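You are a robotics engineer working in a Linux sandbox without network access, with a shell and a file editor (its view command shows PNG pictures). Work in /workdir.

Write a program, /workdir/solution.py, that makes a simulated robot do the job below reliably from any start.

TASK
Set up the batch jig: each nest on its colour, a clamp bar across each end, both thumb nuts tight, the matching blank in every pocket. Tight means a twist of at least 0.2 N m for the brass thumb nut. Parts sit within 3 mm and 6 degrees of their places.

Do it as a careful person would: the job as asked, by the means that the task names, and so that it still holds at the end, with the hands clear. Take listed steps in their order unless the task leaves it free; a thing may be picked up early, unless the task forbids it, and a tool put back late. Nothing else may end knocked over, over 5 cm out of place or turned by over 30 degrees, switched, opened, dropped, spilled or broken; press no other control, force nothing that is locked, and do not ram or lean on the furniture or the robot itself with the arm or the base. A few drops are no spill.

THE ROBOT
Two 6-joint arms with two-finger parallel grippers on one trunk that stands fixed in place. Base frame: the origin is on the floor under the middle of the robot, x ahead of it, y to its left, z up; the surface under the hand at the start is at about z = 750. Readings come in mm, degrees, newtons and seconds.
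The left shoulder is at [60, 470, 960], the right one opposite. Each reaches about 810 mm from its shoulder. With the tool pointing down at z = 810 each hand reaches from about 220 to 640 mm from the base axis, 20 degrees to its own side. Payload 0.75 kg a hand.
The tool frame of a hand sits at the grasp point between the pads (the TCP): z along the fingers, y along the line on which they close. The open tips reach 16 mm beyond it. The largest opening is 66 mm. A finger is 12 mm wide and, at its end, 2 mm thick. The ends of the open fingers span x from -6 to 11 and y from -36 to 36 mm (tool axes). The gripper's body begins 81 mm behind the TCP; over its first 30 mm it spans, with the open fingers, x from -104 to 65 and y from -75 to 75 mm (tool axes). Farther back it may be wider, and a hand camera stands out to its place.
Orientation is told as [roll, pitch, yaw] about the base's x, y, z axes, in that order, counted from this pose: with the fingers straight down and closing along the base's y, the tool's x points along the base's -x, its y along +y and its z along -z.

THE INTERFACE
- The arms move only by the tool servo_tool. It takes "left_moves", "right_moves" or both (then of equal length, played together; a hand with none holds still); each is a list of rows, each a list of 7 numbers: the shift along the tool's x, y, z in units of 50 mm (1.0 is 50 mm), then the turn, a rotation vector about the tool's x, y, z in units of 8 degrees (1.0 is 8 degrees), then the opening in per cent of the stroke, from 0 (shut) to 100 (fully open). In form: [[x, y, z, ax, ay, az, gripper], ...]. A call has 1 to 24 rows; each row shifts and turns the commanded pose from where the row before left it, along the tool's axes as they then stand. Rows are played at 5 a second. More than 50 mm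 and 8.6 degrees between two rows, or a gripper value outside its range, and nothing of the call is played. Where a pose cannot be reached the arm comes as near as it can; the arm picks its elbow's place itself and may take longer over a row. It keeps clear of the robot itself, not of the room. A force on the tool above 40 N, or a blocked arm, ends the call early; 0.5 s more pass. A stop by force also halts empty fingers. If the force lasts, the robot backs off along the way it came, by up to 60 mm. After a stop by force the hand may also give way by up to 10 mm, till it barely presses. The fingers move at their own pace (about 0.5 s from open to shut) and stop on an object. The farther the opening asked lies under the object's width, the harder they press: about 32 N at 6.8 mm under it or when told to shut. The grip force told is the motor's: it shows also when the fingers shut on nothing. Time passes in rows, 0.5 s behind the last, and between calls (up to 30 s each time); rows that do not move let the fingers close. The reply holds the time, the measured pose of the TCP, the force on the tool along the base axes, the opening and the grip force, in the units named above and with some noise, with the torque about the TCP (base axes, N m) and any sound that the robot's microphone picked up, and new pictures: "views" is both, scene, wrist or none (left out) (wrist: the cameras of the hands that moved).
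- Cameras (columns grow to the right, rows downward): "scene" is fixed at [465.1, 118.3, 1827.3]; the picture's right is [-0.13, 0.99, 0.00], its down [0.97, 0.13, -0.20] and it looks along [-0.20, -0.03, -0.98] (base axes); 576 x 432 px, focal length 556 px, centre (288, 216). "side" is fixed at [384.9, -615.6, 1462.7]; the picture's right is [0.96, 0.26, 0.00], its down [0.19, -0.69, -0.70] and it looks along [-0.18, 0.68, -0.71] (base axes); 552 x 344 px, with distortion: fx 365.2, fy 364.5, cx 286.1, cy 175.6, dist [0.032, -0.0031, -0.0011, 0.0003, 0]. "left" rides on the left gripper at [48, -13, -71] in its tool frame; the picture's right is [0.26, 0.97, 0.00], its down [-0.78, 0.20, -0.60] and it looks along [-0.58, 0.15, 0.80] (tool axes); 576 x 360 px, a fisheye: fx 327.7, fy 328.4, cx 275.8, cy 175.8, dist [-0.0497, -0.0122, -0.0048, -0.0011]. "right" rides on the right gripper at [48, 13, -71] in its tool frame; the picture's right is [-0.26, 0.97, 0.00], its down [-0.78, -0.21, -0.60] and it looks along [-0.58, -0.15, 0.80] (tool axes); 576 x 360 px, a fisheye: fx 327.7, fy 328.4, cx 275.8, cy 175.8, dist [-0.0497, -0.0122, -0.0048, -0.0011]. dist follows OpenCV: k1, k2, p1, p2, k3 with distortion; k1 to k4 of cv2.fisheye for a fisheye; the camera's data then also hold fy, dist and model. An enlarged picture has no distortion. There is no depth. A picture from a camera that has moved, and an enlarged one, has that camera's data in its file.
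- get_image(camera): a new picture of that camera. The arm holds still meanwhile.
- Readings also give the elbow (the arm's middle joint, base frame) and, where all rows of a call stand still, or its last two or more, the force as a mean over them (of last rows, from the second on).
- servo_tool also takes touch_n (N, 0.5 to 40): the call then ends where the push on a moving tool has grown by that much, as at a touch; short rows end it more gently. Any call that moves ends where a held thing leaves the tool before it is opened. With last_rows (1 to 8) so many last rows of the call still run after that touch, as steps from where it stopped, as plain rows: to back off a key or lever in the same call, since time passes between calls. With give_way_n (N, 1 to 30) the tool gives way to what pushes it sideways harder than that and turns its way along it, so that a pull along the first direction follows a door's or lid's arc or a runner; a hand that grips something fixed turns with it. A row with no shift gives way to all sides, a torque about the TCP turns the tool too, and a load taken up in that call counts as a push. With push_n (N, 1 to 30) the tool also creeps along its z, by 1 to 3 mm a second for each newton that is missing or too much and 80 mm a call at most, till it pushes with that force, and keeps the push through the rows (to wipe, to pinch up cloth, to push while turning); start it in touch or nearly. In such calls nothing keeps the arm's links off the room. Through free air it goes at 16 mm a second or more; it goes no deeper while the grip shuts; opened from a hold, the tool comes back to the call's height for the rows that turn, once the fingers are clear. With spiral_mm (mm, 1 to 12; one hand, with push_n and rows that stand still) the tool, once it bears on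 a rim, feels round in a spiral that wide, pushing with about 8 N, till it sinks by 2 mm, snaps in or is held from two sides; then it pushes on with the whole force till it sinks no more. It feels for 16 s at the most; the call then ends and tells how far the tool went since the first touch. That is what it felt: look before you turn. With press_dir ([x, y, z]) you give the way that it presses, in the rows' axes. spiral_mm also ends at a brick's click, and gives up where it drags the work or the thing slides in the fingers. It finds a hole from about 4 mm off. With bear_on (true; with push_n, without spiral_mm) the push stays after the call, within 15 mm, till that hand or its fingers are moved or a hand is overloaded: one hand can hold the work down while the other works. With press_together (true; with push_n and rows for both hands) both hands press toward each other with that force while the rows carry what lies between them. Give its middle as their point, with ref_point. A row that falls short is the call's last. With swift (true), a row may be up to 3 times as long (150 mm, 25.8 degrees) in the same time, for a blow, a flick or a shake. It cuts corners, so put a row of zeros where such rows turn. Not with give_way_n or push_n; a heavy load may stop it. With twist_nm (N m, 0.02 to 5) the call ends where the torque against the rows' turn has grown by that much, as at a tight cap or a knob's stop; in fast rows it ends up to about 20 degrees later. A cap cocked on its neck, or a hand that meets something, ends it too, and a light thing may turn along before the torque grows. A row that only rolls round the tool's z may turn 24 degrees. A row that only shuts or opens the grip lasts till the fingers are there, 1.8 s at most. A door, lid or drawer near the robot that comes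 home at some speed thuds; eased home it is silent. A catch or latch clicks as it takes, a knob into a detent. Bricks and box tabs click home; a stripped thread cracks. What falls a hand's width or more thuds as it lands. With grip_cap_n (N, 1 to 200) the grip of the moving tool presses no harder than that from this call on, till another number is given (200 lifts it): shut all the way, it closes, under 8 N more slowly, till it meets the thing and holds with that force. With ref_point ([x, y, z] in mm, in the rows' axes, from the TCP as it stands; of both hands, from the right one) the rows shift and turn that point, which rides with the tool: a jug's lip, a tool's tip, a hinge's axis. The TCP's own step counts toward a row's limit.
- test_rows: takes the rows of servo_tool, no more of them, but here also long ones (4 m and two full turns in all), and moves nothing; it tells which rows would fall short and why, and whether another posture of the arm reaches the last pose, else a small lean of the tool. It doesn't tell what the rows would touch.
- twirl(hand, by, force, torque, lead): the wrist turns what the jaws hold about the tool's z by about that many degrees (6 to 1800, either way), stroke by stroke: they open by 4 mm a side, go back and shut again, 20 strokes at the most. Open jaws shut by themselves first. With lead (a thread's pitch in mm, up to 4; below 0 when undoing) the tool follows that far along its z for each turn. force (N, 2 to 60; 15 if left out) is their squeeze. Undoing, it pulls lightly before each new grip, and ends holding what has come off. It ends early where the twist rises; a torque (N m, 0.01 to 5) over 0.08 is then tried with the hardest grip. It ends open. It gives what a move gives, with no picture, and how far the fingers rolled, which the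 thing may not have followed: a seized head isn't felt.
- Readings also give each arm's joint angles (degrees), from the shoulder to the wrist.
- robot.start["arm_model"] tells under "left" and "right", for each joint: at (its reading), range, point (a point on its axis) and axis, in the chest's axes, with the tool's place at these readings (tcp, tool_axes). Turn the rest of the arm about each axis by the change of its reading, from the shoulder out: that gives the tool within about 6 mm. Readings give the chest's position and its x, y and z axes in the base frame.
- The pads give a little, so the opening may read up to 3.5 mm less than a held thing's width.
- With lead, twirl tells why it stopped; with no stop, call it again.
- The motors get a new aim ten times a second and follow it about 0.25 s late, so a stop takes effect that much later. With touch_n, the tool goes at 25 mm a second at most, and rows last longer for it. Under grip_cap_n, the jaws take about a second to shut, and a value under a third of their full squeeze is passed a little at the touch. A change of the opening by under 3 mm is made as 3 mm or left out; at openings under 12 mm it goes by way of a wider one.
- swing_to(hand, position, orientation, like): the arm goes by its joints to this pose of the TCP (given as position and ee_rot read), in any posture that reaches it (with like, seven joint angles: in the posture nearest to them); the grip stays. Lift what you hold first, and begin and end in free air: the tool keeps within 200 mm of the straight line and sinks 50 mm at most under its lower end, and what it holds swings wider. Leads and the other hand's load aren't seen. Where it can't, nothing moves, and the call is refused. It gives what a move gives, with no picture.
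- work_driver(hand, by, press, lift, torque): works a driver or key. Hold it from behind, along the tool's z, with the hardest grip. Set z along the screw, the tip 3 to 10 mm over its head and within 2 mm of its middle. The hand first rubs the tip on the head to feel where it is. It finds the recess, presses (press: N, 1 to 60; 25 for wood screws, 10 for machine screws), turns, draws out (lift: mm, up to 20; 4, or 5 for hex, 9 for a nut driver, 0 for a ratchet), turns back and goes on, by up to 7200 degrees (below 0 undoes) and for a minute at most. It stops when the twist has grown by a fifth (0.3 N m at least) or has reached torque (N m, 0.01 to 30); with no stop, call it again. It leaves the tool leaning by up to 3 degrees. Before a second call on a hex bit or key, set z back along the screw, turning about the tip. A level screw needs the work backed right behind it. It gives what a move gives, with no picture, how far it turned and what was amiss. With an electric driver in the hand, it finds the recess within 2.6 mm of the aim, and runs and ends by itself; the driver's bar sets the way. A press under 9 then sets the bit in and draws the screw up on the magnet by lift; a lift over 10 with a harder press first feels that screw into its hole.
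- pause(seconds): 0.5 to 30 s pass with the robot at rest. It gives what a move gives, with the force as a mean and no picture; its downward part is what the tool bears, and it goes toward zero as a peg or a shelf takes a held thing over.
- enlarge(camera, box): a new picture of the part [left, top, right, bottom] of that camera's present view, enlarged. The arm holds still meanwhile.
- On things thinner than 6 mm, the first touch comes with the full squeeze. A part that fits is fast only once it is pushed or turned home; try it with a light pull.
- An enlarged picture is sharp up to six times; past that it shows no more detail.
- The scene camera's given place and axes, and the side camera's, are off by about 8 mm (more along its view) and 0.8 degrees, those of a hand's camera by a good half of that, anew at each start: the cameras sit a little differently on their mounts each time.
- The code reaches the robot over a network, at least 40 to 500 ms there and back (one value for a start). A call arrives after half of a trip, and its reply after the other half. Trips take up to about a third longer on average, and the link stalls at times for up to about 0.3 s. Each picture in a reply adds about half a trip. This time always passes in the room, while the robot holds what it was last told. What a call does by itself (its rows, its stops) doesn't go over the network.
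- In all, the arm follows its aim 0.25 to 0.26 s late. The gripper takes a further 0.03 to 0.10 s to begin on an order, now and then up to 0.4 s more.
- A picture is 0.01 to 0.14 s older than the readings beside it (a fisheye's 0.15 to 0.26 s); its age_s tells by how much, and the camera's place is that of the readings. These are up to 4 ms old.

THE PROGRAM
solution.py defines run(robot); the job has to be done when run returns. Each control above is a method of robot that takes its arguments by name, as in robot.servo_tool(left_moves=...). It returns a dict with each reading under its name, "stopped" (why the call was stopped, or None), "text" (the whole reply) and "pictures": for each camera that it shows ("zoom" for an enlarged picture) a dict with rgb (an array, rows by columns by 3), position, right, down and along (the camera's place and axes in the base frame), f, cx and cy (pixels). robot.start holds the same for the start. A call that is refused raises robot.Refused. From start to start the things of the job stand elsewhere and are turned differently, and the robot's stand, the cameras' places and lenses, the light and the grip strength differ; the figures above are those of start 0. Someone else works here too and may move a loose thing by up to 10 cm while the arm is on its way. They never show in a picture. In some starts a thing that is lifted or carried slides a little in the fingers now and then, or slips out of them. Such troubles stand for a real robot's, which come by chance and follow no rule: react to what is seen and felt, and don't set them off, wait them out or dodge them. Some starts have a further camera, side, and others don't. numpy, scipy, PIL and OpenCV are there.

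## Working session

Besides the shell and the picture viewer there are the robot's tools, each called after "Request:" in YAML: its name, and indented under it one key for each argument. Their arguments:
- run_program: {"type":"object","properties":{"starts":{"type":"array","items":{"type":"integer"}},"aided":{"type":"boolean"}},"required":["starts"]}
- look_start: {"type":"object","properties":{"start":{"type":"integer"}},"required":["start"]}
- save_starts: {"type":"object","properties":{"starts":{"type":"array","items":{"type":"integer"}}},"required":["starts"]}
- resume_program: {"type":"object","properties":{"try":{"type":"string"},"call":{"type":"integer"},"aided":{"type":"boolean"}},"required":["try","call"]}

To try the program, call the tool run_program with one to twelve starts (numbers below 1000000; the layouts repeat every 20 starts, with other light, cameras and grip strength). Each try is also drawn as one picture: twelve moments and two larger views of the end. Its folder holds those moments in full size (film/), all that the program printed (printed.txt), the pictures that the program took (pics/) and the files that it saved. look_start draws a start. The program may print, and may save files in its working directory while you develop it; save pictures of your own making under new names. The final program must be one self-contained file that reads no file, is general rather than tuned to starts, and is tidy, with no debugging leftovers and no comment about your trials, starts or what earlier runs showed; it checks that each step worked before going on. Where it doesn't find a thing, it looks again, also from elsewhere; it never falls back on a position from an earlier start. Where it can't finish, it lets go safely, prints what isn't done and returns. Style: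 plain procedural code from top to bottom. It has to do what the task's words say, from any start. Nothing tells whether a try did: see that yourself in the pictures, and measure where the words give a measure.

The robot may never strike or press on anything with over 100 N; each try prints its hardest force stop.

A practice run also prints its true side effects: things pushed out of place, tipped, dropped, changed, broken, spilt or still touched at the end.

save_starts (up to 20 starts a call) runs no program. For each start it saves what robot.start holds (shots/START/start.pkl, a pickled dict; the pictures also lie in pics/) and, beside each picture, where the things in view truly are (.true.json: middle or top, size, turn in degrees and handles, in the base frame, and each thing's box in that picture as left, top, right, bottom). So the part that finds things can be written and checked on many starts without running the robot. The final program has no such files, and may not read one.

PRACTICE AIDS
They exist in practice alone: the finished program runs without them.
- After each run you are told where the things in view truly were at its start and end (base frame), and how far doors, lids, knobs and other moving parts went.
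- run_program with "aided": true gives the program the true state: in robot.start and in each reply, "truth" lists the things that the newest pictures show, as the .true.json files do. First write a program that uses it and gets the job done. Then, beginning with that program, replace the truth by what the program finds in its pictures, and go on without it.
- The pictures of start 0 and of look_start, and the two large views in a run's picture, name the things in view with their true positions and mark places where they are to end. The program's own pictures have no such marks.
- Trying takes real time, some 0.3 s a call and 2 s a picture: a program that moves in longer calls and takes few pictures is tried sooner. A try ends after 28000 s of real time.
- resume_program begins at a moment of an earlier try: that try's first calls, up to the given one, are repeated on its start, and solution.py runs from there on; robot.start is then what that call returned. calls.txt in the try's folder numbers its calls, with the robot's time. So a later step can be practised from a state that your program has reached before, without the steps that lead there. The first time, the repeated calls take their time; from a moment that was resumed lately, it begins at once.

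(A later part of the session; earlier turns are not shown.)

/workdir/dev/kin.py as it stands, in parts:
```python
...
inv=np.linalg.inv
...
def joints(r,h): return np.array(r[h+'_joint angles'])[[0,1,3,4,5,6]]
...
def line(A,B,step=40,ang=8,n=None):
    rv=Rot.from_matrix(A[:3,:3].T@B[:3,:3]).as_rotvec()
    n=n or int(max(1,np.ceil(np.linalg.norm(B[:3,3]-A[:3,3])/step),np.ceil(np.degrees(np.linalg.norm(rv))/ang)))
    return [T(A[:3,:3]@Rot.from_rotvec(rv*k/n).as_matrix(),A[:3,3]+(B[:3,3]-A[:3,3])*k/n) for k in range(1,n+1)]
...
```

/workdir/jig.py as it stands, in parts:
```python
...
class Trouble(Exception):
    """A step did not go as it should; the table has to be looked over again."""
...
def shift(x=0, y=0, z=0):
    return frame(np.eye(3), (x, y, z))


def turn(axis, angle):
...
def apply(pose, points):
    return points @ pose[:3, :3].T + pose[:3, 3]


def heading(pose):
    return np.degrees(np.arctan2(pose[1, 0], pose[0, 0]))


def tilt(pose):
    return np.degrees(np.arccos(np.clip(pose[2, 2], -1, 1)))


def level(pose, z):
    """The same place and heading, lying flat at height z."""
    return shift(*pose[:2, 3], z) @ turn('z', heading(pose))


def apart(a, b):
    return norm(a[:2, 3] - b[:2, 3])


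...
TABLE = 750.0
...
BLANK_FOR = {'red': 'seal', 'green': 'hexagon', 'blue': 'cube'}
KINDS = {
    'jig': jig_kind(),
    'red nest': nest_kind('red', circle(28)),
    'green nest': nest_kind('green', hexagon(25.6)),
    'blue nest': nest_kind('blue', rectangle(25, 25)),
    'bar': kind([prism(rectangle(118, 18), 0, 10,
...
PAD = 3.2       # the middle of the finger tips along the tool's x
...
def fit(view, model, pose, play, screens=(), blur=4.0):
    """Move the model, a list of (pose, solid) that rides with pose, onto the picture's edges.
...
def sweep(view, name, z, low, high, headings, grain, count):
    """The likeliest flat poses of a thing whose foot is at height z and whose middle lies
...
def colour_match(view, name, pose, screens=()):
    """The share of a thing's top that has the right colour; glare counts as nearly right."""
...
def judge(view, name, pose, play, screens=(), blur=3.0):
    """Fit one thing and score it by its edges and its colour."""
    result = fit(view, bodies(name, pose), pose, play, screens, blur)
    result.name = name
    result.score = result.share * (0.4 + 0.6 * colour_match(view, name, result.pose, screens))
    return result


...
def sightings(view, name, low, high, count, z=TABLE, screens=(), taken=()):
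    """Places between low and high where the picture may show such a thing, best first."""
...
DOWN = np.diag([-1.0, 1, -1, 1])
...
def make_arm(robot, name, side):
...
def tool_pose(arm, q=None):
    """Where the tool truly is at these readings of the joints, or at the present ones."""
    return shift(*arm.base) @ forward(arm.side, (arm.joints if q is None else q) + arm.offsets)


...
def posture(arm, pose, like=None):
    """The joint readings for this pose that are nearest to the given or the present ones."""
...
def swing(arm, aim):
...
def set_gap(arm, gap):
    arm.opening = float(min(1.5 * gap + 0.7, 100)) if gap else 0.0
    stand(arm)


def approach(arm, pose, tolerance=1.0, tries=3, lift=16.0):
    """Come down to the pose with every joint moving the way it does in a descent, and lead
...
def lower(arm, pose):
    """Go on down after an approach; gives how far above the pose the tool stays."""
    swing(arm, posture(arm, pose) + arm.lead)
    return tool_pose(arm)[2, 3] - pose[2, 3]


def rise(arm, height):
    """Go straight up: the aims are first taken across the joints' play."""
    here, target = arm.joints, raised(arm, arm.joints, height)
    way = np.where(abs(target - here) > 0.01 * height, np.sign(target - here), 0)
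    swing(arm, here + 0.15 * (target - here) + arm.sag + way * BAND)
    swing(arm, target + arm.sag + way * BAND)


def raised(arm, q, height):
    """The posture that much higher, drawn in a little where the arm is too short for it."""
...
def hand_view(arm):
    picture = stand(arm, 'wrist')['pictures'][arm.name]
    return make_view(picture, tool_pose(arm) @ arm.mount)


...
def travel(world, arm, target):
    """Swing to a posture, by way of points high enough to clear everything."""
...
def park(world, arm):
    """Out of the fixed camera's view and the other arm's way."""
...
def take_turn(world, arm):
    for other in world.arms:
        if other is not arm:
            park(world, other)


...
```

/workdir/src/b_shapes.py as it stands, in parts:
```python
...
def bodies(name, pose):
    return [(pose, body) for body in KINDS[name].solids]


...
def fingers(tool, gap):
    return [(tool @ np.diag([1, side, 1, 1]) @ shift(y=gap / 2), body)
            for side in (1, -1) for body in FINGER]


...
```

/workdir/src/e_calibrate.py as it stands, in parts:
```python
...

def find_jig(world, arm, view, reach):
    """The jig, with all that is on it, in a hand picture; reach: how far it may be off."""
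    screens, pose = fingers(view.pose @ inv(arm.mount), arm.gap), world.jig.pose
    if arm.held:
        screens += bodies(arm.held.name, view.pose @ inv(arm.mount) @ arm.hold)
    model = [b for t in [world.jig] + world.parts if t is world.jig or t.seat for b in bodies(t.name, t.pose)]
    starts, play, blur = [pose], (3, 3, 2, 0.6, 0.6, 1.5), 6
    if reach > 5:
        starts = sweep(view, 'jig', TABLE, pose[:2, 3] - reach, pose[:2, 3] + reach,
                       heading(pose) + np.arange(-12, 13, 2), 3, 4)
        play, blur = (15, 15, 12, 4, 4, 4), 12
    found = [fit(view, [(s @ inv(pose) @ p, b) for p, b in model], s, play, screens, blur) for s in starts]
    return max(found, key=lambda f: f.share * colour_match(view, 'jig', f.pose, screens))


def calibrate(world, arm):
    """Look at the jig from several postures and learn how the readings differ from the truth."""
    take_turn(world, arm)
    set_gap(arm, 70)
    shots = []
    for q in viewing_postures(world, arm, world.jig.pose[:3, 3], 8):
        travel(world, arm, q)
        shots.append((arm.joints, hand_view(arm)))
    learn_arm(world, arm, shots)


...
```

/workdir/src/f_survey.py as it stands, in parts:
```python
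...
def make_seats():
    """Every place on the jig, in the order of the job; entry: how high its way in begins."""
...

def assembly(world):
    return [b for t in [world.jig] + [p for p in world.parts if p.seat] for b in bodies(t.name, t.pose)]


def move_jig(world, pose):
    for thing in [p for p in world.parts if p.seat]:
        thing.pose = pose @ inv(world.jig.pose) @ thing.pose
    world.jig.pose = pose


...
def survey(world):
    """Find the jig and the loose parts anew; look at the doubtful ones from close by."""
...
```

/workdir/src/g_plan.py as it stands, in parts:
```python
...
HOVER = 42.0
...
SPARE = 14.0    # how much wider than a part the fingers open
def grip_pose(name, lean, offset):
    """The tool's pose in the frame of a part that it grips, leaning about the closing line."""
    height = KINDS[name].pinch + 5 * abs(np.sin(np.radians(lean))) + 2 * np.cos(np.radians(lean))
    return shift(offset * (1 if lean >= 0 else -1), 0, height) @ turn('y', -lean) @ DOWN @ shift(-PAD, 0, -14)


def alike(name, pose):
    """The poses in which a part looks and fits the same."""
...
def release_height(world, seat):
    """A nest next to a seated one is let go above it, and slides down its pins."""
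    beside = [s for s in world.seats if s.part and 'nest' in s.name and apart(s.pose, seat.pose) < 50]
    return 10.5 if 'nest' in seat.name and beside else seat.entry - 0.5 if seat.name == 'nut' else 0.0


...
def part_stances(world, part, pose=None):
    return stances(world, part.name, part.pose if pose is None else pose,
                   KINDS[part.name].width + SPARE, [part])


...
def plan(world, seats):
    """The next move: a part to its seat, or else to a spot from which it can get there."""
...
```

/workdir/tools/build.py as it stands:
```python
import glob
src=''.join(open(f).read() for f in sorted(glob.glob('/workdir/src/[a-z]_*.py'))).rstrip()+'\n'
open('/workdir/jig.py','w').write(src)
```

```bash
cd /workdir && cat dev/e12.py; echo ------; cat dev/e13.py; echo -----; cat dev/e14.py; echo ------; cat dev/e15.py | head -60; for r in 015 016 017; do echo "== $r"; head -c 2500 runs/${r}_start7/printed.txt; done
```

```text
def run(robot):
    e=Exp2(robot); h='right'
    try:
        sync(e,h); e.grip(h,100)
        approach(e,h,down([394,-7,825],90),n=1); e.zoom(h,[170,0,420,250]); e.grip(h,0)
        approach(e,h,down([394,-7,816],90))
        for k in range(7):
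            down_by(e,h,5); e.say(h,'press'); print(near(e.pic(h),'seal',(394,-7)))
        down_by(e,h,-100); e.grip(h,100); print(near(e.pic(h),'seal',(394,-7)))
        pick(e,h,'nut',(314,-258),0,0,10,75)
        M=down([440,-44,823],0); e.tgo(h,up(50,M)); lead=approach(e,h,M)
        for k in range(2):
            t=near(e.pic(h,'over nut'),'nut',(440,-44)); print(t); M=T(p=np.array([440,-44,806])-t[0])@M; lead=approach(e,h,M,lead)
        for k in range(3): down_by(e,h,3); e.say(h,'down'); print(near(e.pic(h,'on stud'),'nut',(440,-44)))
    finally: e.save()
------
def roll(e,h,a,g,step=24,**k):
    n=int(np.ceil(abs(a)/step)); M=e.cmd[h]; q=joints(e.r,h)[5]
    e.play(h,[M@T(rz(a*(i+1)/n)) for i in range(n)],g,**k)
    if e.r['stopped']: e.cmd[h]=M@T(rz((joints(e.r,h)[5]-q)*SG[h]))
def run(robot):
    e=Exp2(robot); h='right'; np.set_printoptions(precision=2)
    try:
        e.g[h]=0; A=pose(e.r,h); swing(e,h,ik(h,A)+[-.2,-.5,-.2,0,0,0]); e.say(h,'synced'); turned=0; z0=A[2,3]
        for k in range(12):
            q=joints(e.r,h)[5]; roll(e,h,160-q,0,twist_nm=.15,grip_cap_n=15); st=e.r['stopped']; turned+=joints(e.r,h)[5]-q
            e.say(h,'turned'); r=e.pic(h,'turn'); print('   ',turned,e.r[h+'_moment'],joints(e.r,h),near(r,'nut',(440,-44)),truth(r,'plate'))
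            if st: break
            e.grip(h,60); 
            dz=pose(e.r,h)[2,3]-(z0-turned/360*1.25)
            if abs(dz)>1: down_by(e,h,dz)
            roll(e,h,-320,60,twist_nm=.2); e.say(h,'back'); e.pic(h,'back')
            if e.r['stopped']: return
            e.grip(h,0)
        for k in range(10):
            roll(e,h,1.5,0,grip_cap_n=200); r=e.pic(h,'turn'); print('   ',e.r[h+'_moment'],joints(e.r,h)[5],'%.2f'%ik(h,e.cmd[h])[5],near(r,'nut',(440,-44)),truth(r,'plate'),txt(e.r))
    finally: e.save()
-----
def run(robot):
    e=Exp2(robot); h='right'; np.set_printoptions(precision=2)
    try:
        e.grip(h,80); M=down([439,-45,809],0); q5=joints(e.r,h)[5]; M=M@T(rz(q5-ik(h,read_of(h,M))[5]))
        lead=approach(e,h,up(0,M)); q=ik(h,e.cmd[h])+[0,-.5,0,0,0,0]; swing(e,h,q); e.say(h,'ready')
        e.grip(h,0,grip_cap_n=200); e.say(h,'grip')
        for a in [40,20]+[4]*22:
            q[5]+=a; swing(e,h,q); r=e.pic(h,'turn'); print('   ',e.r[h+'_moment'],joints(e.r,h)[5],'%.2f'%(q[5]-joints(e.r,h)[5]),e.now(h)[:3,3],e.r[h+'_finger_gap'],near(r,'nut',(440,-44))[1],truth(r,'plate')[0][:2],txt(e.r))
            if e.r[h+'_finger_gap']<20: break
    finally: e.save()
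------
def run(robot):
    e=Exp2(robot); h='right'
    e.go('left',down([250,500,1050]))
    S=robot.start['pictures']['scene']
    for tag,R in (('xz',np.array([[0,0,1],[1,0,0],[0,1,0.]])),('yz',np.array([[0,0,1],[0,-1,0],[1,0,0.]])),('yz2',np.array([[0,0,1],[0,1,0],[-1,0,0.]]))):
        M=T(rz(60)@R,[520,0,880]); q=ik(h,read_of(h,M)); print(q)
        e.go(h,up(100,e.cmd[h])); 
        try: swing(e,h,q)
        except robot.Refused as x: print(x); continue
        for g in (100,40):
            e.grip(h,g); c=ap(inv(campose(S)),(M@T(p=(0,0,-70)))[:3,3]); u,v=project(S,c)
            e.zoom('scene',[int(u-100),int(v-75),int(u+100),int(v+75)],tag); e.log[-1][3]['M']=e.now(h)
    e.save()
== 015
sync took 1.1 moved [-1.8 -1.8 -7.1 -0.5  0.5 -0.1] cmd-read [ 1.8  1.8  7.1  0.5 -0.5  0.1]
approach 0 [ 0.1  1.8  1.6  0.5 -0.2  0.1]
approach 1 [ 0.  -0.1 -0.2  0.2  0.3  0.1]
press t283.2 [393.9  -7.4 811.3] cmd-read [3.8 0.8 5.4] F [0.1, 1.0, 1.0] gap 0.0 22.5
([394.0, -7.0, 781.0], 42.0, 0)
press t284.6 [393.7  -7.6 809.1] cmd-read [3.9 1.  2.6] F [-2.6, -2.0, 5.2] gap 0.0 22.0
([394.0, -7.0, 780.0], 42.0, 0)
press t286.1 [396.1  -6.8 808.3] cmd-read [ 1.5  0.2 -1.6] F [-0.9, -1.8, 8.7] gap 0.0 22.3
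([395.0, -7.0, 779.0], 42.0, 5)
press t287.5 [397.1  -6.4 807.6] cmd-read [ 0.5 -0.2 -5.9] F [-1.7, -3.5, 12.3] gap 0.0 21.9
([395.0, -7.0, 779.0], 42.0, 7)
press t289.0 [398.   -6.  806.8] cmd-read [ -0.4  -0.6 -10.2] F [-2.4, -4.0, 17.0] gap 0.0 22.0
([396.0, -6.0, 779.0], 43.0, 8)
press t290.4 [398.1  -5.9 806.6] cmd-read [ -0.5  -0.7 -15. ] F [-3.5, -5.5, 22.4] gap 0.0 22.4
([396.0, -6.0, 778.0], 43.0, 8)
press t291.9 [398.3  -5.8 806.3] cmd-read [ -0.7  -0.8 -19.7] F [-6.1, -8.6, 25.5] gap 0.0 22.0
([396.0, -6.0, 778.0], 43.0, 8)
([396.0, -6.0, 778.0], 44.0, 8)
down t304.8 [ 313.  -259.3  774.8] cmd-read [5.9 3.6 3.5] F [-2.4, -0.8, 1.3] gap 49.8 0.0
grip t307.0 [ 312.8 -259.8  774.9] cmd-read [6.1 4.  3.5] F [-2.1, -1.9, 0.2] gap 24.6 29.2
([312.0, -263.0, 833.0], -170.0, 2)
sync took 2.0 moved [ 2.2  1.6  1.6  0.2 -0.2  0.1] cmd-read [ 6.1  5.   9.2  1.2 -1.3  0.1]
approach 2 [-0.5 -0.3 -0.2  0.1 -0.2 -0. ]
([442.0, -43.0, 809.0], -170.0, 1)
approach 0 [-0.2  0.2 -0.3 -0.   0.   0. ]
([440.0, -44.0, 806.0], -170.0, 1)
approach 0 [-0.1  0.4  0.5 -0.   0.1 -0.1]
down t326.9 [437.7 -45.6 816.1] cmd-read [4.3 0.7 7.4] F [-1.7, -0.7, 1.4] gap 24.3 29.2
([440.0, -44.0, 802.0], -163.0, 0)
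down t328.3 [437.7 -45.5 816. ] cmd-read [4.3 0.6 4.5] F [-2.9, -2.3, 6.2] gap 24.3 29.0
([440.0, -44.0, 802.0], -163.0, 0)
down t330.1 [437.8 -45.4 816. ] cmd-read [4.2 0.5 1.5] F [-4.1, -3.3, 9.1] gap 24.3 29.0
([440.0, -44.0, 802.0], -163.0, 0)
== 016
synced t331.5 [438.04 -45.38 815.85] cmd-read [2.85 0.32 5.94] F [1.1, 1.3, 8.3] gap 24.3 28.6
turned t334.1 [439.74 -43.98 815.61] cmd-read [ 1.15 -1.08  6.14] F [-1.3, -0.2, 0.5] gap 24.6 15.3
    111.10000000000001 [0.12, -0.12, 0.05] [ 48.5  52.9  51.9   1.6  72.7 159.4] ([440.0, -44.0, 802.0], 85.0, 0) [([440.0, 40.0, 771.0], -90.0, 0)]
back t340.4 [437.84 -46.9  813.53] cmd-read [ 3.05  1.82 10.86] F [1.4, 1.4, -0.2] gap 39.6 0.0
turned t347.2 [439.09 -46.38 811.65] cmd-read [ 1.75  1.32 12.66] F [6.7, 5.3, 3.6] gap 24.9 14.3
    430.30000000000007 [-0.04, 0.1, 0.1] [ 48.4  52.9  52.6   1.6  72.3 159.4] ([440.0, -44.0, 800.0], 114.0, 0) [([440.0, 40.0, 771.0], -90.0, 0)]
back t353.5 [438.24 -47.69 815.23] cmd-read [ 2.65  2.62 12.46] F [2.5, 3.4, 1.1] gap 39.9 0.1
turned t359.6 [439.03 -46.19 814.78] cmd-read [ 1.85  1.12 12.86] F [3.9, 4.4, 1.4] gap 25.5 13.8
    749.4000000000001 [-0.03, 0.1, 0.08] [ 48.4  53.   51.9   1.5  73.1 159.1] ([440.0, -44.0, 799.0], 157.0, 0) [([440.0, 40.0, 771.0], -90.0, 0)]
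back t365.9 [436.43 -49.32 811.82] cmd-read [ 4.45  4.22 14.96] F [-2.1, -2.0, -0.2] gap 39.3 0.1
turned t372.5 [438.41 -47.41 812.53] cmd-read [ 2.45  2.32 14.16] F [0.1, 0.2, 0.3] gap 24.9 12.9
    1068.1000000000001 [0.1, -0.03, 0.06] [ 48.3  53.3  51.8   1.7  73.5 158.8] ([440.0, -44.0, 798.0], -156.0, 0) [([440.0, 40.0, 771.0], -90.0, 0)]
back t377.9 [436.09 -50.54 806.74] cmd-read [ 4.75  5.42 20.06] F [1.0, 1.5, -0.6] gap 39.9 0.1
turned t384.8 [438.69 -45.8  810.96] cmd-read [ 2.15  0.72 15.66] F [3.9, 4.7, -4.4] gap 24.6 13.1
    1388.0 [0.17, -0.06, 0.02] [ 48.4  53.2  52.2   1.6  72.6 159.5] ([440.0, -44.0, 797.0], -127.0, 0) [([440.0, 40.0, 771.0], -90.0, 0)]
back t390.1 [435.01 -50.64 807.67] cmd-read [ 5.85  5.52 19.16] F [-1.6, -0.8, -0.4] gap 39.6 0.0
turned t396.9 [438.39 -47.1  811.39] cmd-read [ 2.45  2.02 15.26] F [4.4, 7.1, 0.6] gap 24.9 13.8
    1706.9 [0.01, 0.12, 0.07] [ 48.4  53.1  52.3   1.7  72.7 159.2] ([440.0, -44.0, 796.0], -97.0, 0) [([440.0, 40.0, 771.0], -90.0, 0)]
back t402.2 [437.14 -49.72 812.23] cmd-read [ 3.75  4.62 14.56] F [-1.3, -1.1, -0.7] gap 39.6 0.1
turned t408.8 [438.29 -47.1  811.6 ] cmd-read [ 2.55  2.02 15.06] F [2.4, 3.4, 0.2] gap 24.9 14.0
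    2026.3000000000002 [0.16, 0.03, 0.05] [ 48.3  53.2  52.1   1.7  73.1 159.4] ([440.0, -44.0, 795.0], -67.0, 0) [([440.0, 40.0, 771.0], -90.0, 0)]
back t415.1 [437.39 -49.62 809.  ] cmd-read [ 3.45  4.52 15.23] F [-1.1, -2.5, 0.3] gap 39.9 0.1
STOP  stopped in r== 017
approach 2 [-0.37 -0.11 -0.61 -0.07  0.12  0.03]
ready t424.0 [440.26 -45.89 807.23] cmd-read [ 3.52  1.7  12.44] F [2.4, 2.7, 0.9] gap 52.8 0.0
grip t425.2 [439.07 -45.5  807.04] cmd-read [ 4.72  1.3  12.64] F [-0.7, -1.0, 0.1] gap 24.9 29.1
    [-0.04, 0.0, 0.04] -120.7 0.53 [438.97 -45.6  806.85] 24.9 -105.0 ([440.0, 40.0, 771.0], -90.0) []
    [0.09, -0.06, 0.1] -100.7 0.53 [439.07 -45.6  806.75] 24.9 -125.0 ([440.0, 40.0, 771.0], -90.0) []
    [-0.24, 0.13, 0.05] -96.8 0.63 [439.17 -45.4  806.75] 24.9 -129.0 ([440.0, 40.0, 771.0], -90.0) []
    [0.17, -0.09, 0.06] -92.8 0.63 [439.06 -45.6  806.75] 24.9 -133.0 ([440.0, 40.0, 771.0], -90.0) []
    [0.11, -0.07, 0.04] -88.5 0.33 [438.97 -45.6  806.76] 24.9 -137.0 ([440.0, 40.0, 771.0], -90.0) []
    [-0.22, 0.12, 0.05] -84.8 0.63 [439.16 -45.4  806.65] 24.9 -141.0 ([440.0, 40.0, 771.0], -90.0) []
    [0.12, -0.13, 0.08] -80.7 0.53 [439.07 -45.61 806.66] 24.9 -145.0 ([440.0, 40.0, 771.0], -90.0) []
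    [-0.22, 0.14, 0.06] -77.1 0.93 [439.17 -45.41 806.66] 24.9 -149.0 ([440.0, 40.0, 771.0], -90.0) []
    [-0.24, 0.17, 0.06] -73.0 0.83 [439.17 -45.41 806.66] 24.9 -153.0 ([440.0, 40.0, 771.0], -90.0) []
    [-0.15, 0.15, 0.16] -68.8 0.63 [439.26 -45.41 806.55] 24.9 -157.0 ([440.0, 40.0, 771.0], -90.0) []
    [0.13, -0.1, 0.17] -65.1 0.93 [439.06 -45.6  806.64] 24.9 -161.0 ([440.0, 40.0, 771.0], -90.0) []
    [-0.1, 0.16, 0.24] -61.3 1.13 [439.26 -45.4  806.54] 24.9 -164.0 ([440.0, 40.0, 771.0], -90.0) []
    [-0.09, 0.07, 0.3] -57.1 0.93 [439.27 -45.4  806.55] 24.9 -168.0 ([440.0, 40.0, 771.0], -90.0) []
    [0.11, -0.07, 0.27] -52.9 0.73 [439.17 -46.41 806.58] 25.2 -169.0 ([440.0, 40.0, 771.0], -90.0) []
    [-0.11, 0.02, 0.22] -48.8 0.63 [439.26 -46.   806.35] 24.9 -169.0 ([440.0, 40.0, 771.0], -90.0) []
    [-0.09, 0.04, 0.17] -44.8 0.63 [439.16 -45.8  805.94] 24.9 -169.0 ([440.0, 40.0, 771.0], -90.0) []
    [-0.01, 0.02, 0.2] -41.0 0.83 [438.96 -46.5  806.07] 24.3 -169.0 ([440.0, 40.0, 771.0], -90.0) []
    [-0.01, 0.05, 0.33] -37.2 1.03 [438.97 -46.5  806.07] 24.3 -169.0 ([440.0, 40.0, 771.0], -90.0) []
    [-0.1, 0.02, 0.37] -33.5 1.33 [439.06 -46.3  805.96] 24.3 -171.0 ([440.0, 40.0, 771.0], -90.0) []
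    [-0.04, 0.01, 0.38] -29.4 1.23 [438.86 -46.7  805.97] 24.3 -174.0 ([440.0, 40.0, 771.0], -90.0) []
    [0.03, 0.04, 0.35] -25.4 1.23 [438.76 -47.   805.98] 24.6 -175.0 ([440.0, 40.0, 771.0], -90.0) []
    [0.07, -0.01, 0.37] -21.1 0.93 [438.47 -47.51 805.71] 24.6 -176.0 ([440.0, 40.0, 771.0], -90.0) 
```

```bash
cd /workdir && cat dev/e9.py; echo; head -c 5000 runs/012_start7/printed.txt; ls runs/012_start7 runs/012_start7/film | head -40
```

```text
def run(robot):
    e=Exp2(robot); h='right'
    try:
        sync(e,h)
        for name,p,yaw,x,lean,sym in (('cube',(377,-213),43,440,12,90),('seal',(391,-125),70,395,0,0),('hex',(327,-63),89,485,22,60)):
            pick(e,h,name,p,yaw,lean,13,75)
            align(e,h,name,(x,-7),792,90,lean,sym,4)
            e.shift(h,(0,0,-10),step=3,hold=2); e.say(h,'lowered'); r=e.pic(h,'lowered '+name); print(near(r,name,(x,-7))); e.zoom(h,[150,0,400,250])
            e.shift(h,(0,0,-6),step=3,hold=2); e.say(h,'lowered'); r=e.pic(h,'lowered '+name); print(near(r,name,(x,-7)))
            if near(r,name,(x,-7))[0][2]>783:
                e.shift(h,(0,0,0),n=3,push_n=4,spiral_mm=4,press_dir=[float(v) for v in e.cmd[h][:3,:3].T@[0,0,-1]]); print(txt(e.r)); e.say(h,'spiral'); r=e.pic(h,'spiral'); print(near(r,name,(x,-7)),truth(r,'plate'))
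                e.cmd[h]=up(6,pose(e.r,h)); sync(e,h)
            leave(e,h,name,55)
    finally: e.save()

sync took 1.0 moved [-0.9 -0.9 -5.9 -0.4  0.4  0. ] cmd-read [ 0.9  0.9  5.9  0.4 -0.4 -0. ]
down t159.8 [ 374.  -217.5  779.5] cmd-read [2.5 0.7 3.5] F [0.0, 2.0, 1.2] gap 49.2 0.1
grip t161.5 [ 373.9 -218.   779.1] cmd-read [2.6 1.2 3.9] F [-0.1, 0.8, 4.9] gap 22.8 29.0
([374.0, -220.0, 831.0], 43.0, 2)
sync took 2.1 moved [ 0.4  0.8  0.8  0.1 -0.1  0. ] cmd-read [ 7.2  5.6 13.3  1.5 -1.7  0. ]
  align ([435.0, 2.0, 786.0], 90.0, 1) [ 5. -9.  6.] 0.0
  align ([441.0, -12.0, 786.0], 90.0, 1) [-1.  5.  6.] 0.0
  align ([441.0, -7.0, 794.0], 90.0, 1) [-1.  0. -2.] 0.0
  align ([440.0, -8.0, 791.0], 90.0, 1) [0. 1. 1.] 0.0
lowered t179.9 [439.1 -13.8 798.9] cmd-read [3.8 2.8 7.3] F [0.9, 1.1, 0.2] gap 22.8 28.9
([440.0, -8.0, 782.0], 90.0, 1)
lowered t182.5 [438.7 -14.2 793.6] cmd-read [4.1 3.2 6.6] F [-2.9, -2.7, 3.7] gap 22.8 28.8
([439.0, -8.0, 776.0], 90.0, 1)
released ([439.0, -8.0, 776.0], 90.0, 0)
left ([439.0, -8.0, 776.0], 90.0, 0)
sync took 1.4 moved [ 0.3  0.1  1.1  0.1 -0.   0. ] cmd-read [ 5.4  5.1 27.5  2.2 -2.2 -0.2]
down t196.5 [ 391.8 -125.2  779.8] cmd-read [ 3.1 -0.3  4.1] F [0.3, 0.6, 0.8] gap 49.8 0.1
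grip t198.7 [ 392.  -125.7  779.3] cmd-read [2.9 0.2 4.6] F [-0.4, 0.3, 7.0] gap 26.4 28.5
([388.0, -132.0, 824.0], 21.0, 2)
sync took 1.9 moved [ 0.4  0.3  0.7  0.1 -0.1 -0. ] cmd-read [ 7.2  5.7 21.8  1.8 -1.9 -0.1]
  align ([388.0, -5.0, 786.0], 42.0, 1) [ 7. -2.  6.] 0
  align ([399.0, -10.0, 787.0], 42.0, 1) [-4.  3.  5.] 0
  align ([395.0, -5.0, 791.0], 42.0, 1) [ 0. -2.  1.] 0
  align ([388.0, -9.0, 786.0], 42.0, 2) [7. 2. 6.] 0
lowered t216.7 [389.5  -7.5 803.3] cmd-read [ 8.6 -0.6  4.8] F [-3.0, -1.6, 6.9] gap 26.4 28.9
([390.0, -8.0, 786.0], 42.0, 1)
lowered t219.2 [390.8  -5.9 803.1] cmd-read [ 7.2 -2.2 -1. ] F [-1.6, 0.1, 12.7] gap 26.4 29.0
([391.0, -6.0, 786.0], 42.0, 1)
STOP  stopped in row 3 (right hand): it sank and bears again, or is held from two sides
['the right tool went since the first touch: [2.9, -1.0, -4.3]', 'stopped in row 3 (right hand): it sank and bears again, or is held from two sides; the commanded pose is now the measured one']
spiral t228.4 [393.6  -7.2 799.3] cmd-read [ 4.4 -0.8  2.8] F [-3.6, -5.9, -1.8] gap 26.4 29.1
([394.0, -7.0, 782.0], 42.0, 0) [([440.0, 40.0, 771.0], -90.0, 0)]
sync took 1.5 moved [ 0.  -0.1 -0.3 -0.1  0.   0. ] cmd-read [ 0.   0.1  6.3  0.1 -0.  -0. ]
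released ([394.0, -7.0, 781.0], 42.0, 0)
left ([394.0, -7.0, 781.0], 42.0, 0)
sync took 1.5 moved [ 0.2  0.3  0.5  0.1 -0.1  0. ] cmd-read [ 3.   5.6 24.6  2.5 -1.6 -0.2]
down t243.0 [327.7 -69.3 779.5] cmd-read [2.1 2.7 3.3] F [1.1, 0.3, 1.2] gap 49.2 0.2
grip t244.6 [328.1 -68.7 779. ] cmd-read [1.7 2.2 3.8] F [1.5, -0.3, 4.3] gap 24.3 29.3
([326.0, -69.0, 822.0], -150.0, 2)
sync took 2.0 moved [-0.2 -0.1  0.7  0.   0.1  0. ] cmd-read [ 6.2  7.4 22.1  2.4 -1.8 -0.3]
  align ([480.0, 6.0, 786.0], -149.0, 1) [  5. -13.   6.] -1.0
  align ([483.0, -10.0, 786.0], -150.0, 2) [2. 3. 6.] 0.0
  align ([486.0, -9.0, 792.0], -150.0, 1) [-1.  2.  0.] 0.0
  align ([485.0, -8.0, 793.0], -150.0, 1) [ 0.  1. -1.] 0.0
lowered t262.7 [484.9 -16.  797.4] cmd-read [ 6.   0.9 10.9] F [-0.6, -1.3, -0.3] gap 24.3 28.8
([485.0, -8.0, 781.0], -150.0, 2)
lowered t265.2 [485.4 -15.6 792.7] cmd-read [5.4 0.5 9.6] F [-0.9, 0.0, 2.4] gap 24.3 29.7
([486.0, -7.0, 777.0], -150.0, 1)
released ([486.0, -8.0, 776.0], -150.0, 0)
left ([486.0, -8.0, 776.0], -150.0, 0)
sync took 1.4 moved [ 0.2  0.4  1.5 -0.  -0.1 -0. ] cmd-read [ 7.8  2.6 30.5  2.2 -2.4 -0.5]
runs/012_start7:
calls.txt
film
film.png
log.pkl
pics
printed.txt
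solution.py

runs/012_start7/film:
00_149s.png
01_157s.png
02_166s.png
03_175s.png
04_187s.png
05_197s.png
06_209s.png
07_228s.png
08_241s.png
09_255s.png
10_270s.png
11_271s.png
```

```bash
cd /workdir && python - <<'EOF'
import re
p='src/g_plan.py'; s=open(p).read()
s=s.replace('''    """The tool's pose in the frame of a part that it grips, leaning about the closing line."""
    height = KINDS[name].pinch + 5 * abs(np.sin(np.radians(lean))) + 2 * np.cos(np.radians(lean))
    return shift(offset * (1 if lean >= 0 else -1), 0, height) @ turn('y', -lean) @ DOWN @ shift(-PAD, 0, -14)
''','''    """The tool's pose in the frame of a part that it grips, leaning about the closing line.
    A nut is taken on the tool's axis, the rest in the middle of the pads."""
    height = KINDS[name].pinch + 5 * abs(np.sin(np.radians(lean))) + 2 * np.cos(np.radians(lean))
    return (shift(offset if lean >= 0 else -offset, 0, height) @ turn('y', -lean) @ DOWN
            @ shift(0 if name == 'nut' else -PAD, 0, -14))
''')
open(p,'w').write(s)
p='src/e_calibrate.py'; s=open(p).read()
old=s[s.index('def find_jig'):s.index('def calibrate')]
new='''def hand_screens(arm, view):
    """What hides the table in a hand picture: the fingers and what they hold."""
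    tool = view.pose @ inv(arm.mount)
    return fingers(tool, arm.gap) + (bodies(arm.held.name, tool @ arm.hold) if arm.held else [])


def assembly(world, without=None):
    """The jig with all that is seated on it."""
    return [body for thing in [world.jig] + [p for p in world.parts if p.seat and p is not without]
            for body in bodies(thing.name, thing.pose)]


def find_jig(world, arm, view, reach):
    """The jig in a hand picture; reach: how far it may be off."""
    screens, pose = hand_screens(arm, view), world.jig.pose
    starts, play, blur = [level(pose, TABLE)], (3, 3, 2, 0.6, 0.6, 1.5), 6
    if reach > 5:
        starts = sweep(view, 'jig', TABLE, pose[:2, 3] - reach, pose[:2, 3] + reach,
                       heading(pose) + np.arange(-12, 13, 2), 3, 4)
        play, blur = (15, 15, 12, 4, 4, 4), 12
    found = [fit(view, [(s @ inv(pose) @ p, b) for p, b in assembly(world)], s, play, screens, blur)
             for s in starts]
    return max(found, key=lambda f: f.share * colour_match(view, 'jig', f.pose, screens))


'''
s=s.replace(old,new); open(p,'w').write(s)
p='src/f_survey.py'; s=open(p).read()
old=s[s.index('def assembly'):s.index('def move_jig')]
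s=s.replace(old,''); open(p,'w').write(s)
EOF
cat > src/h_handle.py <<'EOF'
# ---------------------------------------------------------------- taking and putting down

def nearest_alike(name, pose, like):
    """The same pose of a part, turned by its symmetry to come nearest to the other."""
    angle, step = heading(inv(like) @ pose), KINDS[name].symmetry
    return pose @ turn('z', -(step * np.round(angle / step) if step else angle))


def locate(world, arm, part):
    """Find a loose part under the hand; tells whether it still lies where it was thought to."""
    view, old = hand_view(arm), part.pose
    screens = hand_screens(arm, view)
    others = [p for p in world.parts if p is not part and not p.seat]
    found = sightings(view, part.name, old[:2, 3] - 20, old[:2, 3] + 20, 3, screens=screens, taken=others)
    found = [judge(view, part.name, f.pose, (3, 3, 1.5, 0.7, 0.7, 3), screens) for f in found]
    best = max(found, key=lambda f: f.score, default=None)
    if not best or best.score < 0.5:
        raise Trouble('the %s is not where it was' % part.name)
    part.pose = nearest_alike(part.name, best.pose, old)
    return apart(part.pose, old) < 8 and abs(heading(inv(old) @ part.pose)) < 8


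def grips(arm, name):
    return abs(arm.gap + 0.8 - KINDS[name].width) < 2.2


def pick(world, part, stance):
    """Lift a part; gives False, with the hand empty, if it has been moved."""
    arm, kind = stance.arm, KINDS[part.name]
    take_turn(world, arm)
    set_gap(arm, kind.width + SPARE)
    part.pose = stance.pose
    travel(world, arm, raised(arm, stance.joints, HOVER))
    if not locate(world, arm, part):
        return False
    tool = part.pose @ stance.grip
    approach(arm, shift(z=kind.height - kind.pinch + 4) @ tool, 0.9)
    if lower(arm, tool) > 3:
        raise Trouble('something is in the way of the fingers at the %s' % part.name)
    set_gap(arm, 0)
    if not grips(arm, part.name):
        set_gap(arm, kind.width + SPARE)
        raise Trouble('the fingers missed the %s' % part.name)
    miss = (inv(tool) @ tool_pose(arm))[:3, 3] * [1, 0, 1]
    arm.held, arm.hold = part, shift(*-miss) @ inv(stance.grip)
    rise(arm, HOVER)
    return True


def measure_hold(arm, view):
    """How the part sits in the fingers; it may have slid or swung between the pads."""
    name, tool = arm.held.name, view.pose @ inv(arm.mount)
    if not grips(arm, name):
        raise Trouble('the %s has slipped' % name)

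    def attempt(hold, blur):
        return fit(view, bodies(name, tool @ hold), tool @ hold, (2, 0.7, 1.5, 1, 2, 1),
                   fingers(tool, arm.gap), blur)

    best = attempt(arm.hold, 5)
    if best.share < 0.75:
        slides = [shift(PAD + x, 0, 14 + z) @ turn('y', a) @ shift(-PAD, 0, -14) @ arm.hold
                  for x, z, a in itertools.product((-4, 0, 4), (-2, 2, 6), (-6, 0, 6))]
        best = max([best] + [attempt(hold, 5) for hold in slides], key=lambda f: f.share)
    if best.share < 0.4:
        raise Trouble('the %s does not show in the fingers' % name)
    arm.hold = inv(tool) @ best.pose


def let_go(arm, spare):
    """Open, and leave the part where it is."""
    part = arm.held
    part.pose, arm.held = tool_pose(arm) @ arm.hold, None
    set_gap(arm, KINDS[part.name].width + spare)
    rise(arm, HOVER)


def put_down(world, stance):
    """Set the held part on a bare place of the table."""
    arm, part = stance.arm, stance.arm.held
    travel(world, arm, raised(arm, stance.joints, HOVER))
    measure_hold(arm, hand_view(arm))
    tool = stance.pose @ inv(arm.hold)
    approach(arm, shift(z=6) @ tool, 1.5)
    for depth in (2, 4, 6):
        if lower(arm, shift(z=-depth) @ tool) > 1:
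            break
    let_go(arm, SPARE - 4)
    part.pose = level(part.pose, TABLE)


EOF
cat > src/i_seat.py <<'EOF'
# ---------------------------------------------------------------- seating

def sight_jig(world, arm, view):
    seen = find_jig(world, arm, view, 0)
    if seen.share < 0.6:
        seen = max(seen, find_jig(world, arm, view, 20), key=lambda f: f.share)
    if seen.share < 0.45:
        raise Trouble('the jig is not where it was')
    move_jig(world, seen.pose)


def seat_pose(world, arm, view, seat):
    """Where the seat is by this picture. A pocket goes with its nest, which has some play."""
    sight_jig(world, arm, view)
    pose = world.jig.pose @ seat.pose
    if seat.name not in BLANK_FOR.values():
        return pose
    nest = next(s for s in world.seats if 'nest' in s.name and abs(s.pose[1, 3] - seat.pose[1, 3]) < 1)
    drawn = world.jig.pose @ nest.pose
    seen = fit(view, bodies(nest.name, drawn), drawn, (0.6, 0.6, 0.3, 0.1, 0.1, 0.4),
               hand_screens(arm, view) + assembly(world, nest.part), 2)
    return seen.pose @ inv(drawn) @ pose


def aim(world, arm, seat, like):
    """The tool's pose that has the held part in its seat, by a new picture."""
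    view = hand_view(arm)
    measure_hold(arm, view)
    return nearest_alike(seat.name, seat_pose(world, arm, view, seat), like) @ inv(arm.hold)


def sideways(arm, tool):
    """How far the held part's corners are from lying straight over their places."""
    corners = KINDS[arm.held.name].solids[0].corners
    foot = corners[corners[:, 2] <= corners[:, 2].min()]
    return norm((apply(tool_pose(arm) @ arm.hold, foot) - apply(tool @ arm.hold, foot))[:, :2], axis=1).max()


def line_up(world, arm, seat, like, nudge):
    """Bring the held part to just over its way in; gives the tool's pose in the seat."""
    tolerance = 0.35 if seat.name in BLANK_FOR.values() else 0.8
    tool = aim(world, arm, seat, like) @ nudge
    for attempt in range(5):
        approach(arm, shift(z=seat.entry + 3) @ tool, tolerance)
        tool = aim(world, arm, seat, like) @ nudge
        if sideways(arm, tool) < tolerance * (1.3 + 0.25 * attempt):
            break
    return tool


def in_seat(world, arm, seat, part):
    """How a part that was let go lies, in the frame of its seat."""
    view = hand_view(arm)
    drawn = seat_pose(world, arm, view, seat)
    screens = hand_screens(arm, view) + assembly(world, part)
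    best = max((judge(view, part.name, drawn @ shift(z=z), (1, 1, 2.5, 2, 2, 1.5), screens)
                for z in np.linspace(0, seat.entry, 3)), key=lambda f: f.score)
    if best.score < 0.4:
        raise Trouble('the %s is not in its place' % part.name)
    return inv(drawn) @ best.pose


def insert(world, stance, seat):
    """Put the held part in its seat, a nut on the tip of its stud."""
    arm, part, rest = stance.arm, stance.arm.held, release_height(world, seat)
    travel(world, arm, raised(arm, stance.joints, HOVER + seat.entry - rest - 10))
    for x, y in ((0, 0), (0, 0), (0.6, 0), (-0.6, 0), (0, 0.6), (0, -0.6)):
        tool = line_up(world, arm, seat, stance.pose, shift(x, y))
        if all(lower(arm, shift(z=z) @ tool) < 2 for z in np.arange(seat.entry - 4, rest, -6)):
            if lower(arm, shift(z=rest - 1.5) @ tool) < 3.2:
                break
        rise(arm, seat.entry + 8 + tool[2, 3] - tool_pose(arm)[2, 3])
    else:
        raise Trouble('the %s does not go into its place' % part.name)
    let_go(arm, 6)
    lie = in_seat(world, arm, seat, part)
    if lie[2, 3] > 2 + (rest if part.name == 'nut' else 0) or tilt(lie) > 4:
        raise Trouble('the %s has not gone right down' % part.name)
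    part.pose = world.jig.pose @ seat.pose @ shift(z=rest if part.name == 'nut' else 0)
    part.seat, seat.part, seat.done = seat, part, part.name != 'nut'


# ---------------------------------------------------------------- tightening

PITCH = 1.25
TIGHT = 0.25    # N m as read, which includes the friction of the wrist


def rolled(arm, q, roll):
    """The posture with the last joint at this angle, counted in the sense that tightens."""
    return np.r_[q[:5], roll * arm.side]


def tighten(world, seat):
    """Run the nut down, stroke by stroke, till the pads slip on it."""
    nut, options = seat.part, part_stances(world, seat.part)
    if not options:
        raise Trouble('no hand reaches the nut on its stud')
    key = min(options, key=lambda key: options[key].cost + abs(key[1]) / 4)
    stance, arm = options[key], options[key].arm
    middle, swing_by = (stance.joints[5] * arm.side, 45) if key[1] else (0, 160)
    rolls = np.linspace(max(middle - swing_by, -160), min(middle + swing_by, 160), 4 if key[1] else 9)
    take_turn(world, arm)
    set_gap(arm, KINDS['nut'].width + SPARE)
    travel(world, arm, raised(arm, stance.joints, HOVER))
    height = np.clip(in_seat(world, arm, seat, nut)[2, 3], 0, seat.entry)
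    home = nearest_alike('nut', world.jig.pose @ seat.pose, stance.pose) @ stance.grip
    turned, firm = 0.0, 0
    while firm < 3:
        if turned > 10 * 360:
            raise Trouble('the nut does not get tight')
        tool = shift(z=max(height - PITCH * turned / 360, 0)) @ home
        start = rolled(arm, posture(arm, tool, np.r_[arm.joints[:5], stance.joints[5]]), rolls[0])
        swing(arm, rolled(arm, arm.joints + arm.sag, rolls[0]))
        if norm(tool_pose(arm)[:3, 3] - tool[:3, 3]) > 2.2:
            approach(arm, tool_pose(arm, start), 1.0)
        rest = arm.joints + arm.sag
        swing(arm, rest)
        set_gap(arm, 0)
        for roll in rolls[1:]:
            if not grips(arm, 'nut') or firm >= 3:
                break
            swing(arm, rolled(arm, rest, roll))
            firm += -arm.moment @ tool_pose(arm)[:3, 2] > TIGHT
        turned += rolls[-1] - rolls[0]
        set_gap(arm, KINDS['nut'].width + SPARE)
    rise(arm, HOVER)
    travel(world, arm, raised(arm, stance.joints, HOVER))
    if in_seat(world, arm, seat, nut)[2, 3] > 2:
        raise Trouble('the nut binds before it is down on the bar')
    nut.pose, seat.done = world.jig.pose @ seat.pose, True


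EOF
cat > src/j_job.py <<'EOF'
# ---------------------------------------------------------------- the job

def work(world):
    """Fill the seats in their order."""
    while not all(seat.done for seat in world.seats):
        waiting = [seat for seat in world.seats if not seat.done]
        waiting = [seat for seat in waiting if seat.stage == waiting[0].stage]
        loose_nuts = [seat for seat in waiting if seat.part]
        if loose_nuts:
            tighten(world, loose_nuts[0])
            continue
        step = plan(world, waiting)
        if not pick(world, step.part, step.move.start):
            continue
        if step.seat:
            insert(world, step.move.end, step.seat)
        else:
            put_down(world, step.move.end)


def run(robot):
    world = Record(robot=robot, arms=[make_arm(robot, 'left', -1), make_arm(robot, 'right', 1)],
                   jig=None, parts=[], seats=make_seats(), bounds=None, doubt=0,
                   dice=np.random.default_rng(0))
    survey(world)
    work(world)
    for arm in world.arms:
        park(world, arm)
EOF
python tools/build.py && python -c "import jig"; cat runs/017_start7/calls.txt | tail -3; tail -c 1200 runs/017_start7/printed.txt
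```

```text
365 460.8 s get_image
366 462.0 s swing_to
367 462.3 s get_image
93 [439.27 -45.4  806.55] 24.9 -168.0 ([440.0, 40.0, 771.0], -90.0) []
    [0.11, -0.07, 0.27] -52.9 0.73 [439.17 -46.41 806.58] 25.2 -169.0 ([440.0, 40.0, 771.0], -90.0) []
    [-0.11, 0.02, 0.22] -48.8 0.63 [439.26 -46.   806.35] 24.9 -169.0 ([440.0, 40.0, 771.0], -90.0) []
    [-0.09, 0.04, 0.17] -44.8 0.63 [439.16 -45.8  805.94] 24.9 -169.0 ([440.0, 40.0, 771.0], -90.0) []
    [-0.01, 0.02, 0.2] -41.0 0.83 [438.96 -46.5  806.07] 24.3 -169.0 ([440.0, 40.0, 771.0], -90.0) []
    [-0.01, 0.05, 0.33] -37.2 1.03 [438.97 -46.5  806.07] 24.3 -169.0 ([440.0, 40.0, 771.0], -90.0) []
    [-0.1, 0.02, 0.37] -33.5 1.33 [439.06 -46.3  805.96] 24.3 -171.0 ([440.0, 40.0, 771.0], -90.0) []
    [-0.04, 0.01, 0.38] -29.4 1.23 [438.86 -46.7  805.97] 24.3 -174.0 ([440.0, 40.0, 771.0], -90.0) []
    [0.03, 0.04, 0.35] -25.4 1.23 [438.76 -47.   805.98] 24.6 -175.0 ([440.0, 40.0, 771.0], -90.0) []
    [0.07, -0.01, 0.37] -21.1 0.93 [438.47 -47.51 805.71] 24.6 -176.0 ([440.0, 40.0, 771.0], -90.0) []
    [-0.02, -0.04, 0.09] -16.9 0.73 [437.77 -48.42 806.04] 24.6 -176.0 ([440.0, 40.0, 771.0], -90.0) []
    [0.05, 0.1, 0.22] -13.0 0.83 [437.38 -48.72 805.97] 24.3 -176.0 ([440.0, 40.0, 771.0], -90.0) []
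```

```bash
cd /workdir && ls runs/012_start7/pics | head -8; head -12 runs/012_start7/calls.txt; grep -n "get_image" runs/012_start7/calls.txt | head -3; ls runs/021_start110/pics | head; cat runs/021_start110/calls.txt | head -5; df -h . | tail -1; du -sh runs
```

```text
141_right.json
141_right.png
143_right.json
143_right.png
145_right.json
145_right.png
147_right.json
147_right.png
1 1.5 s servo_tool
2 4.5 s servo_tool
3 6.3 s servo_tool
4 8.1 s servo_tool
5 8.4 s get_image
6 9.9 s servo_tool
7 12.4 s servo_tool
8 12.7 s get_image
9 14.6 s servo_tool
10 14.9 s get_image
11 17.0 s servo_tool
12 17.3 s get_image
5:5 8.4 s get_image
8:8 12.7 s get_image
10:10 14.9 s get_image
000_left.json
000_left.png
000_right.json
000_right.png
000_scene.json
000_scene.png
000_side.json
000_side.png
004_scene.json
004_scene.png
1 2.8 s swing_to
2 5.8 s swing_to
3 6.0 s get_image
4 6.5 s enlarge
5 6.8 s enlarge
/dev/vda        252G  2.6G   79G   4% /
1.2G	runs
```

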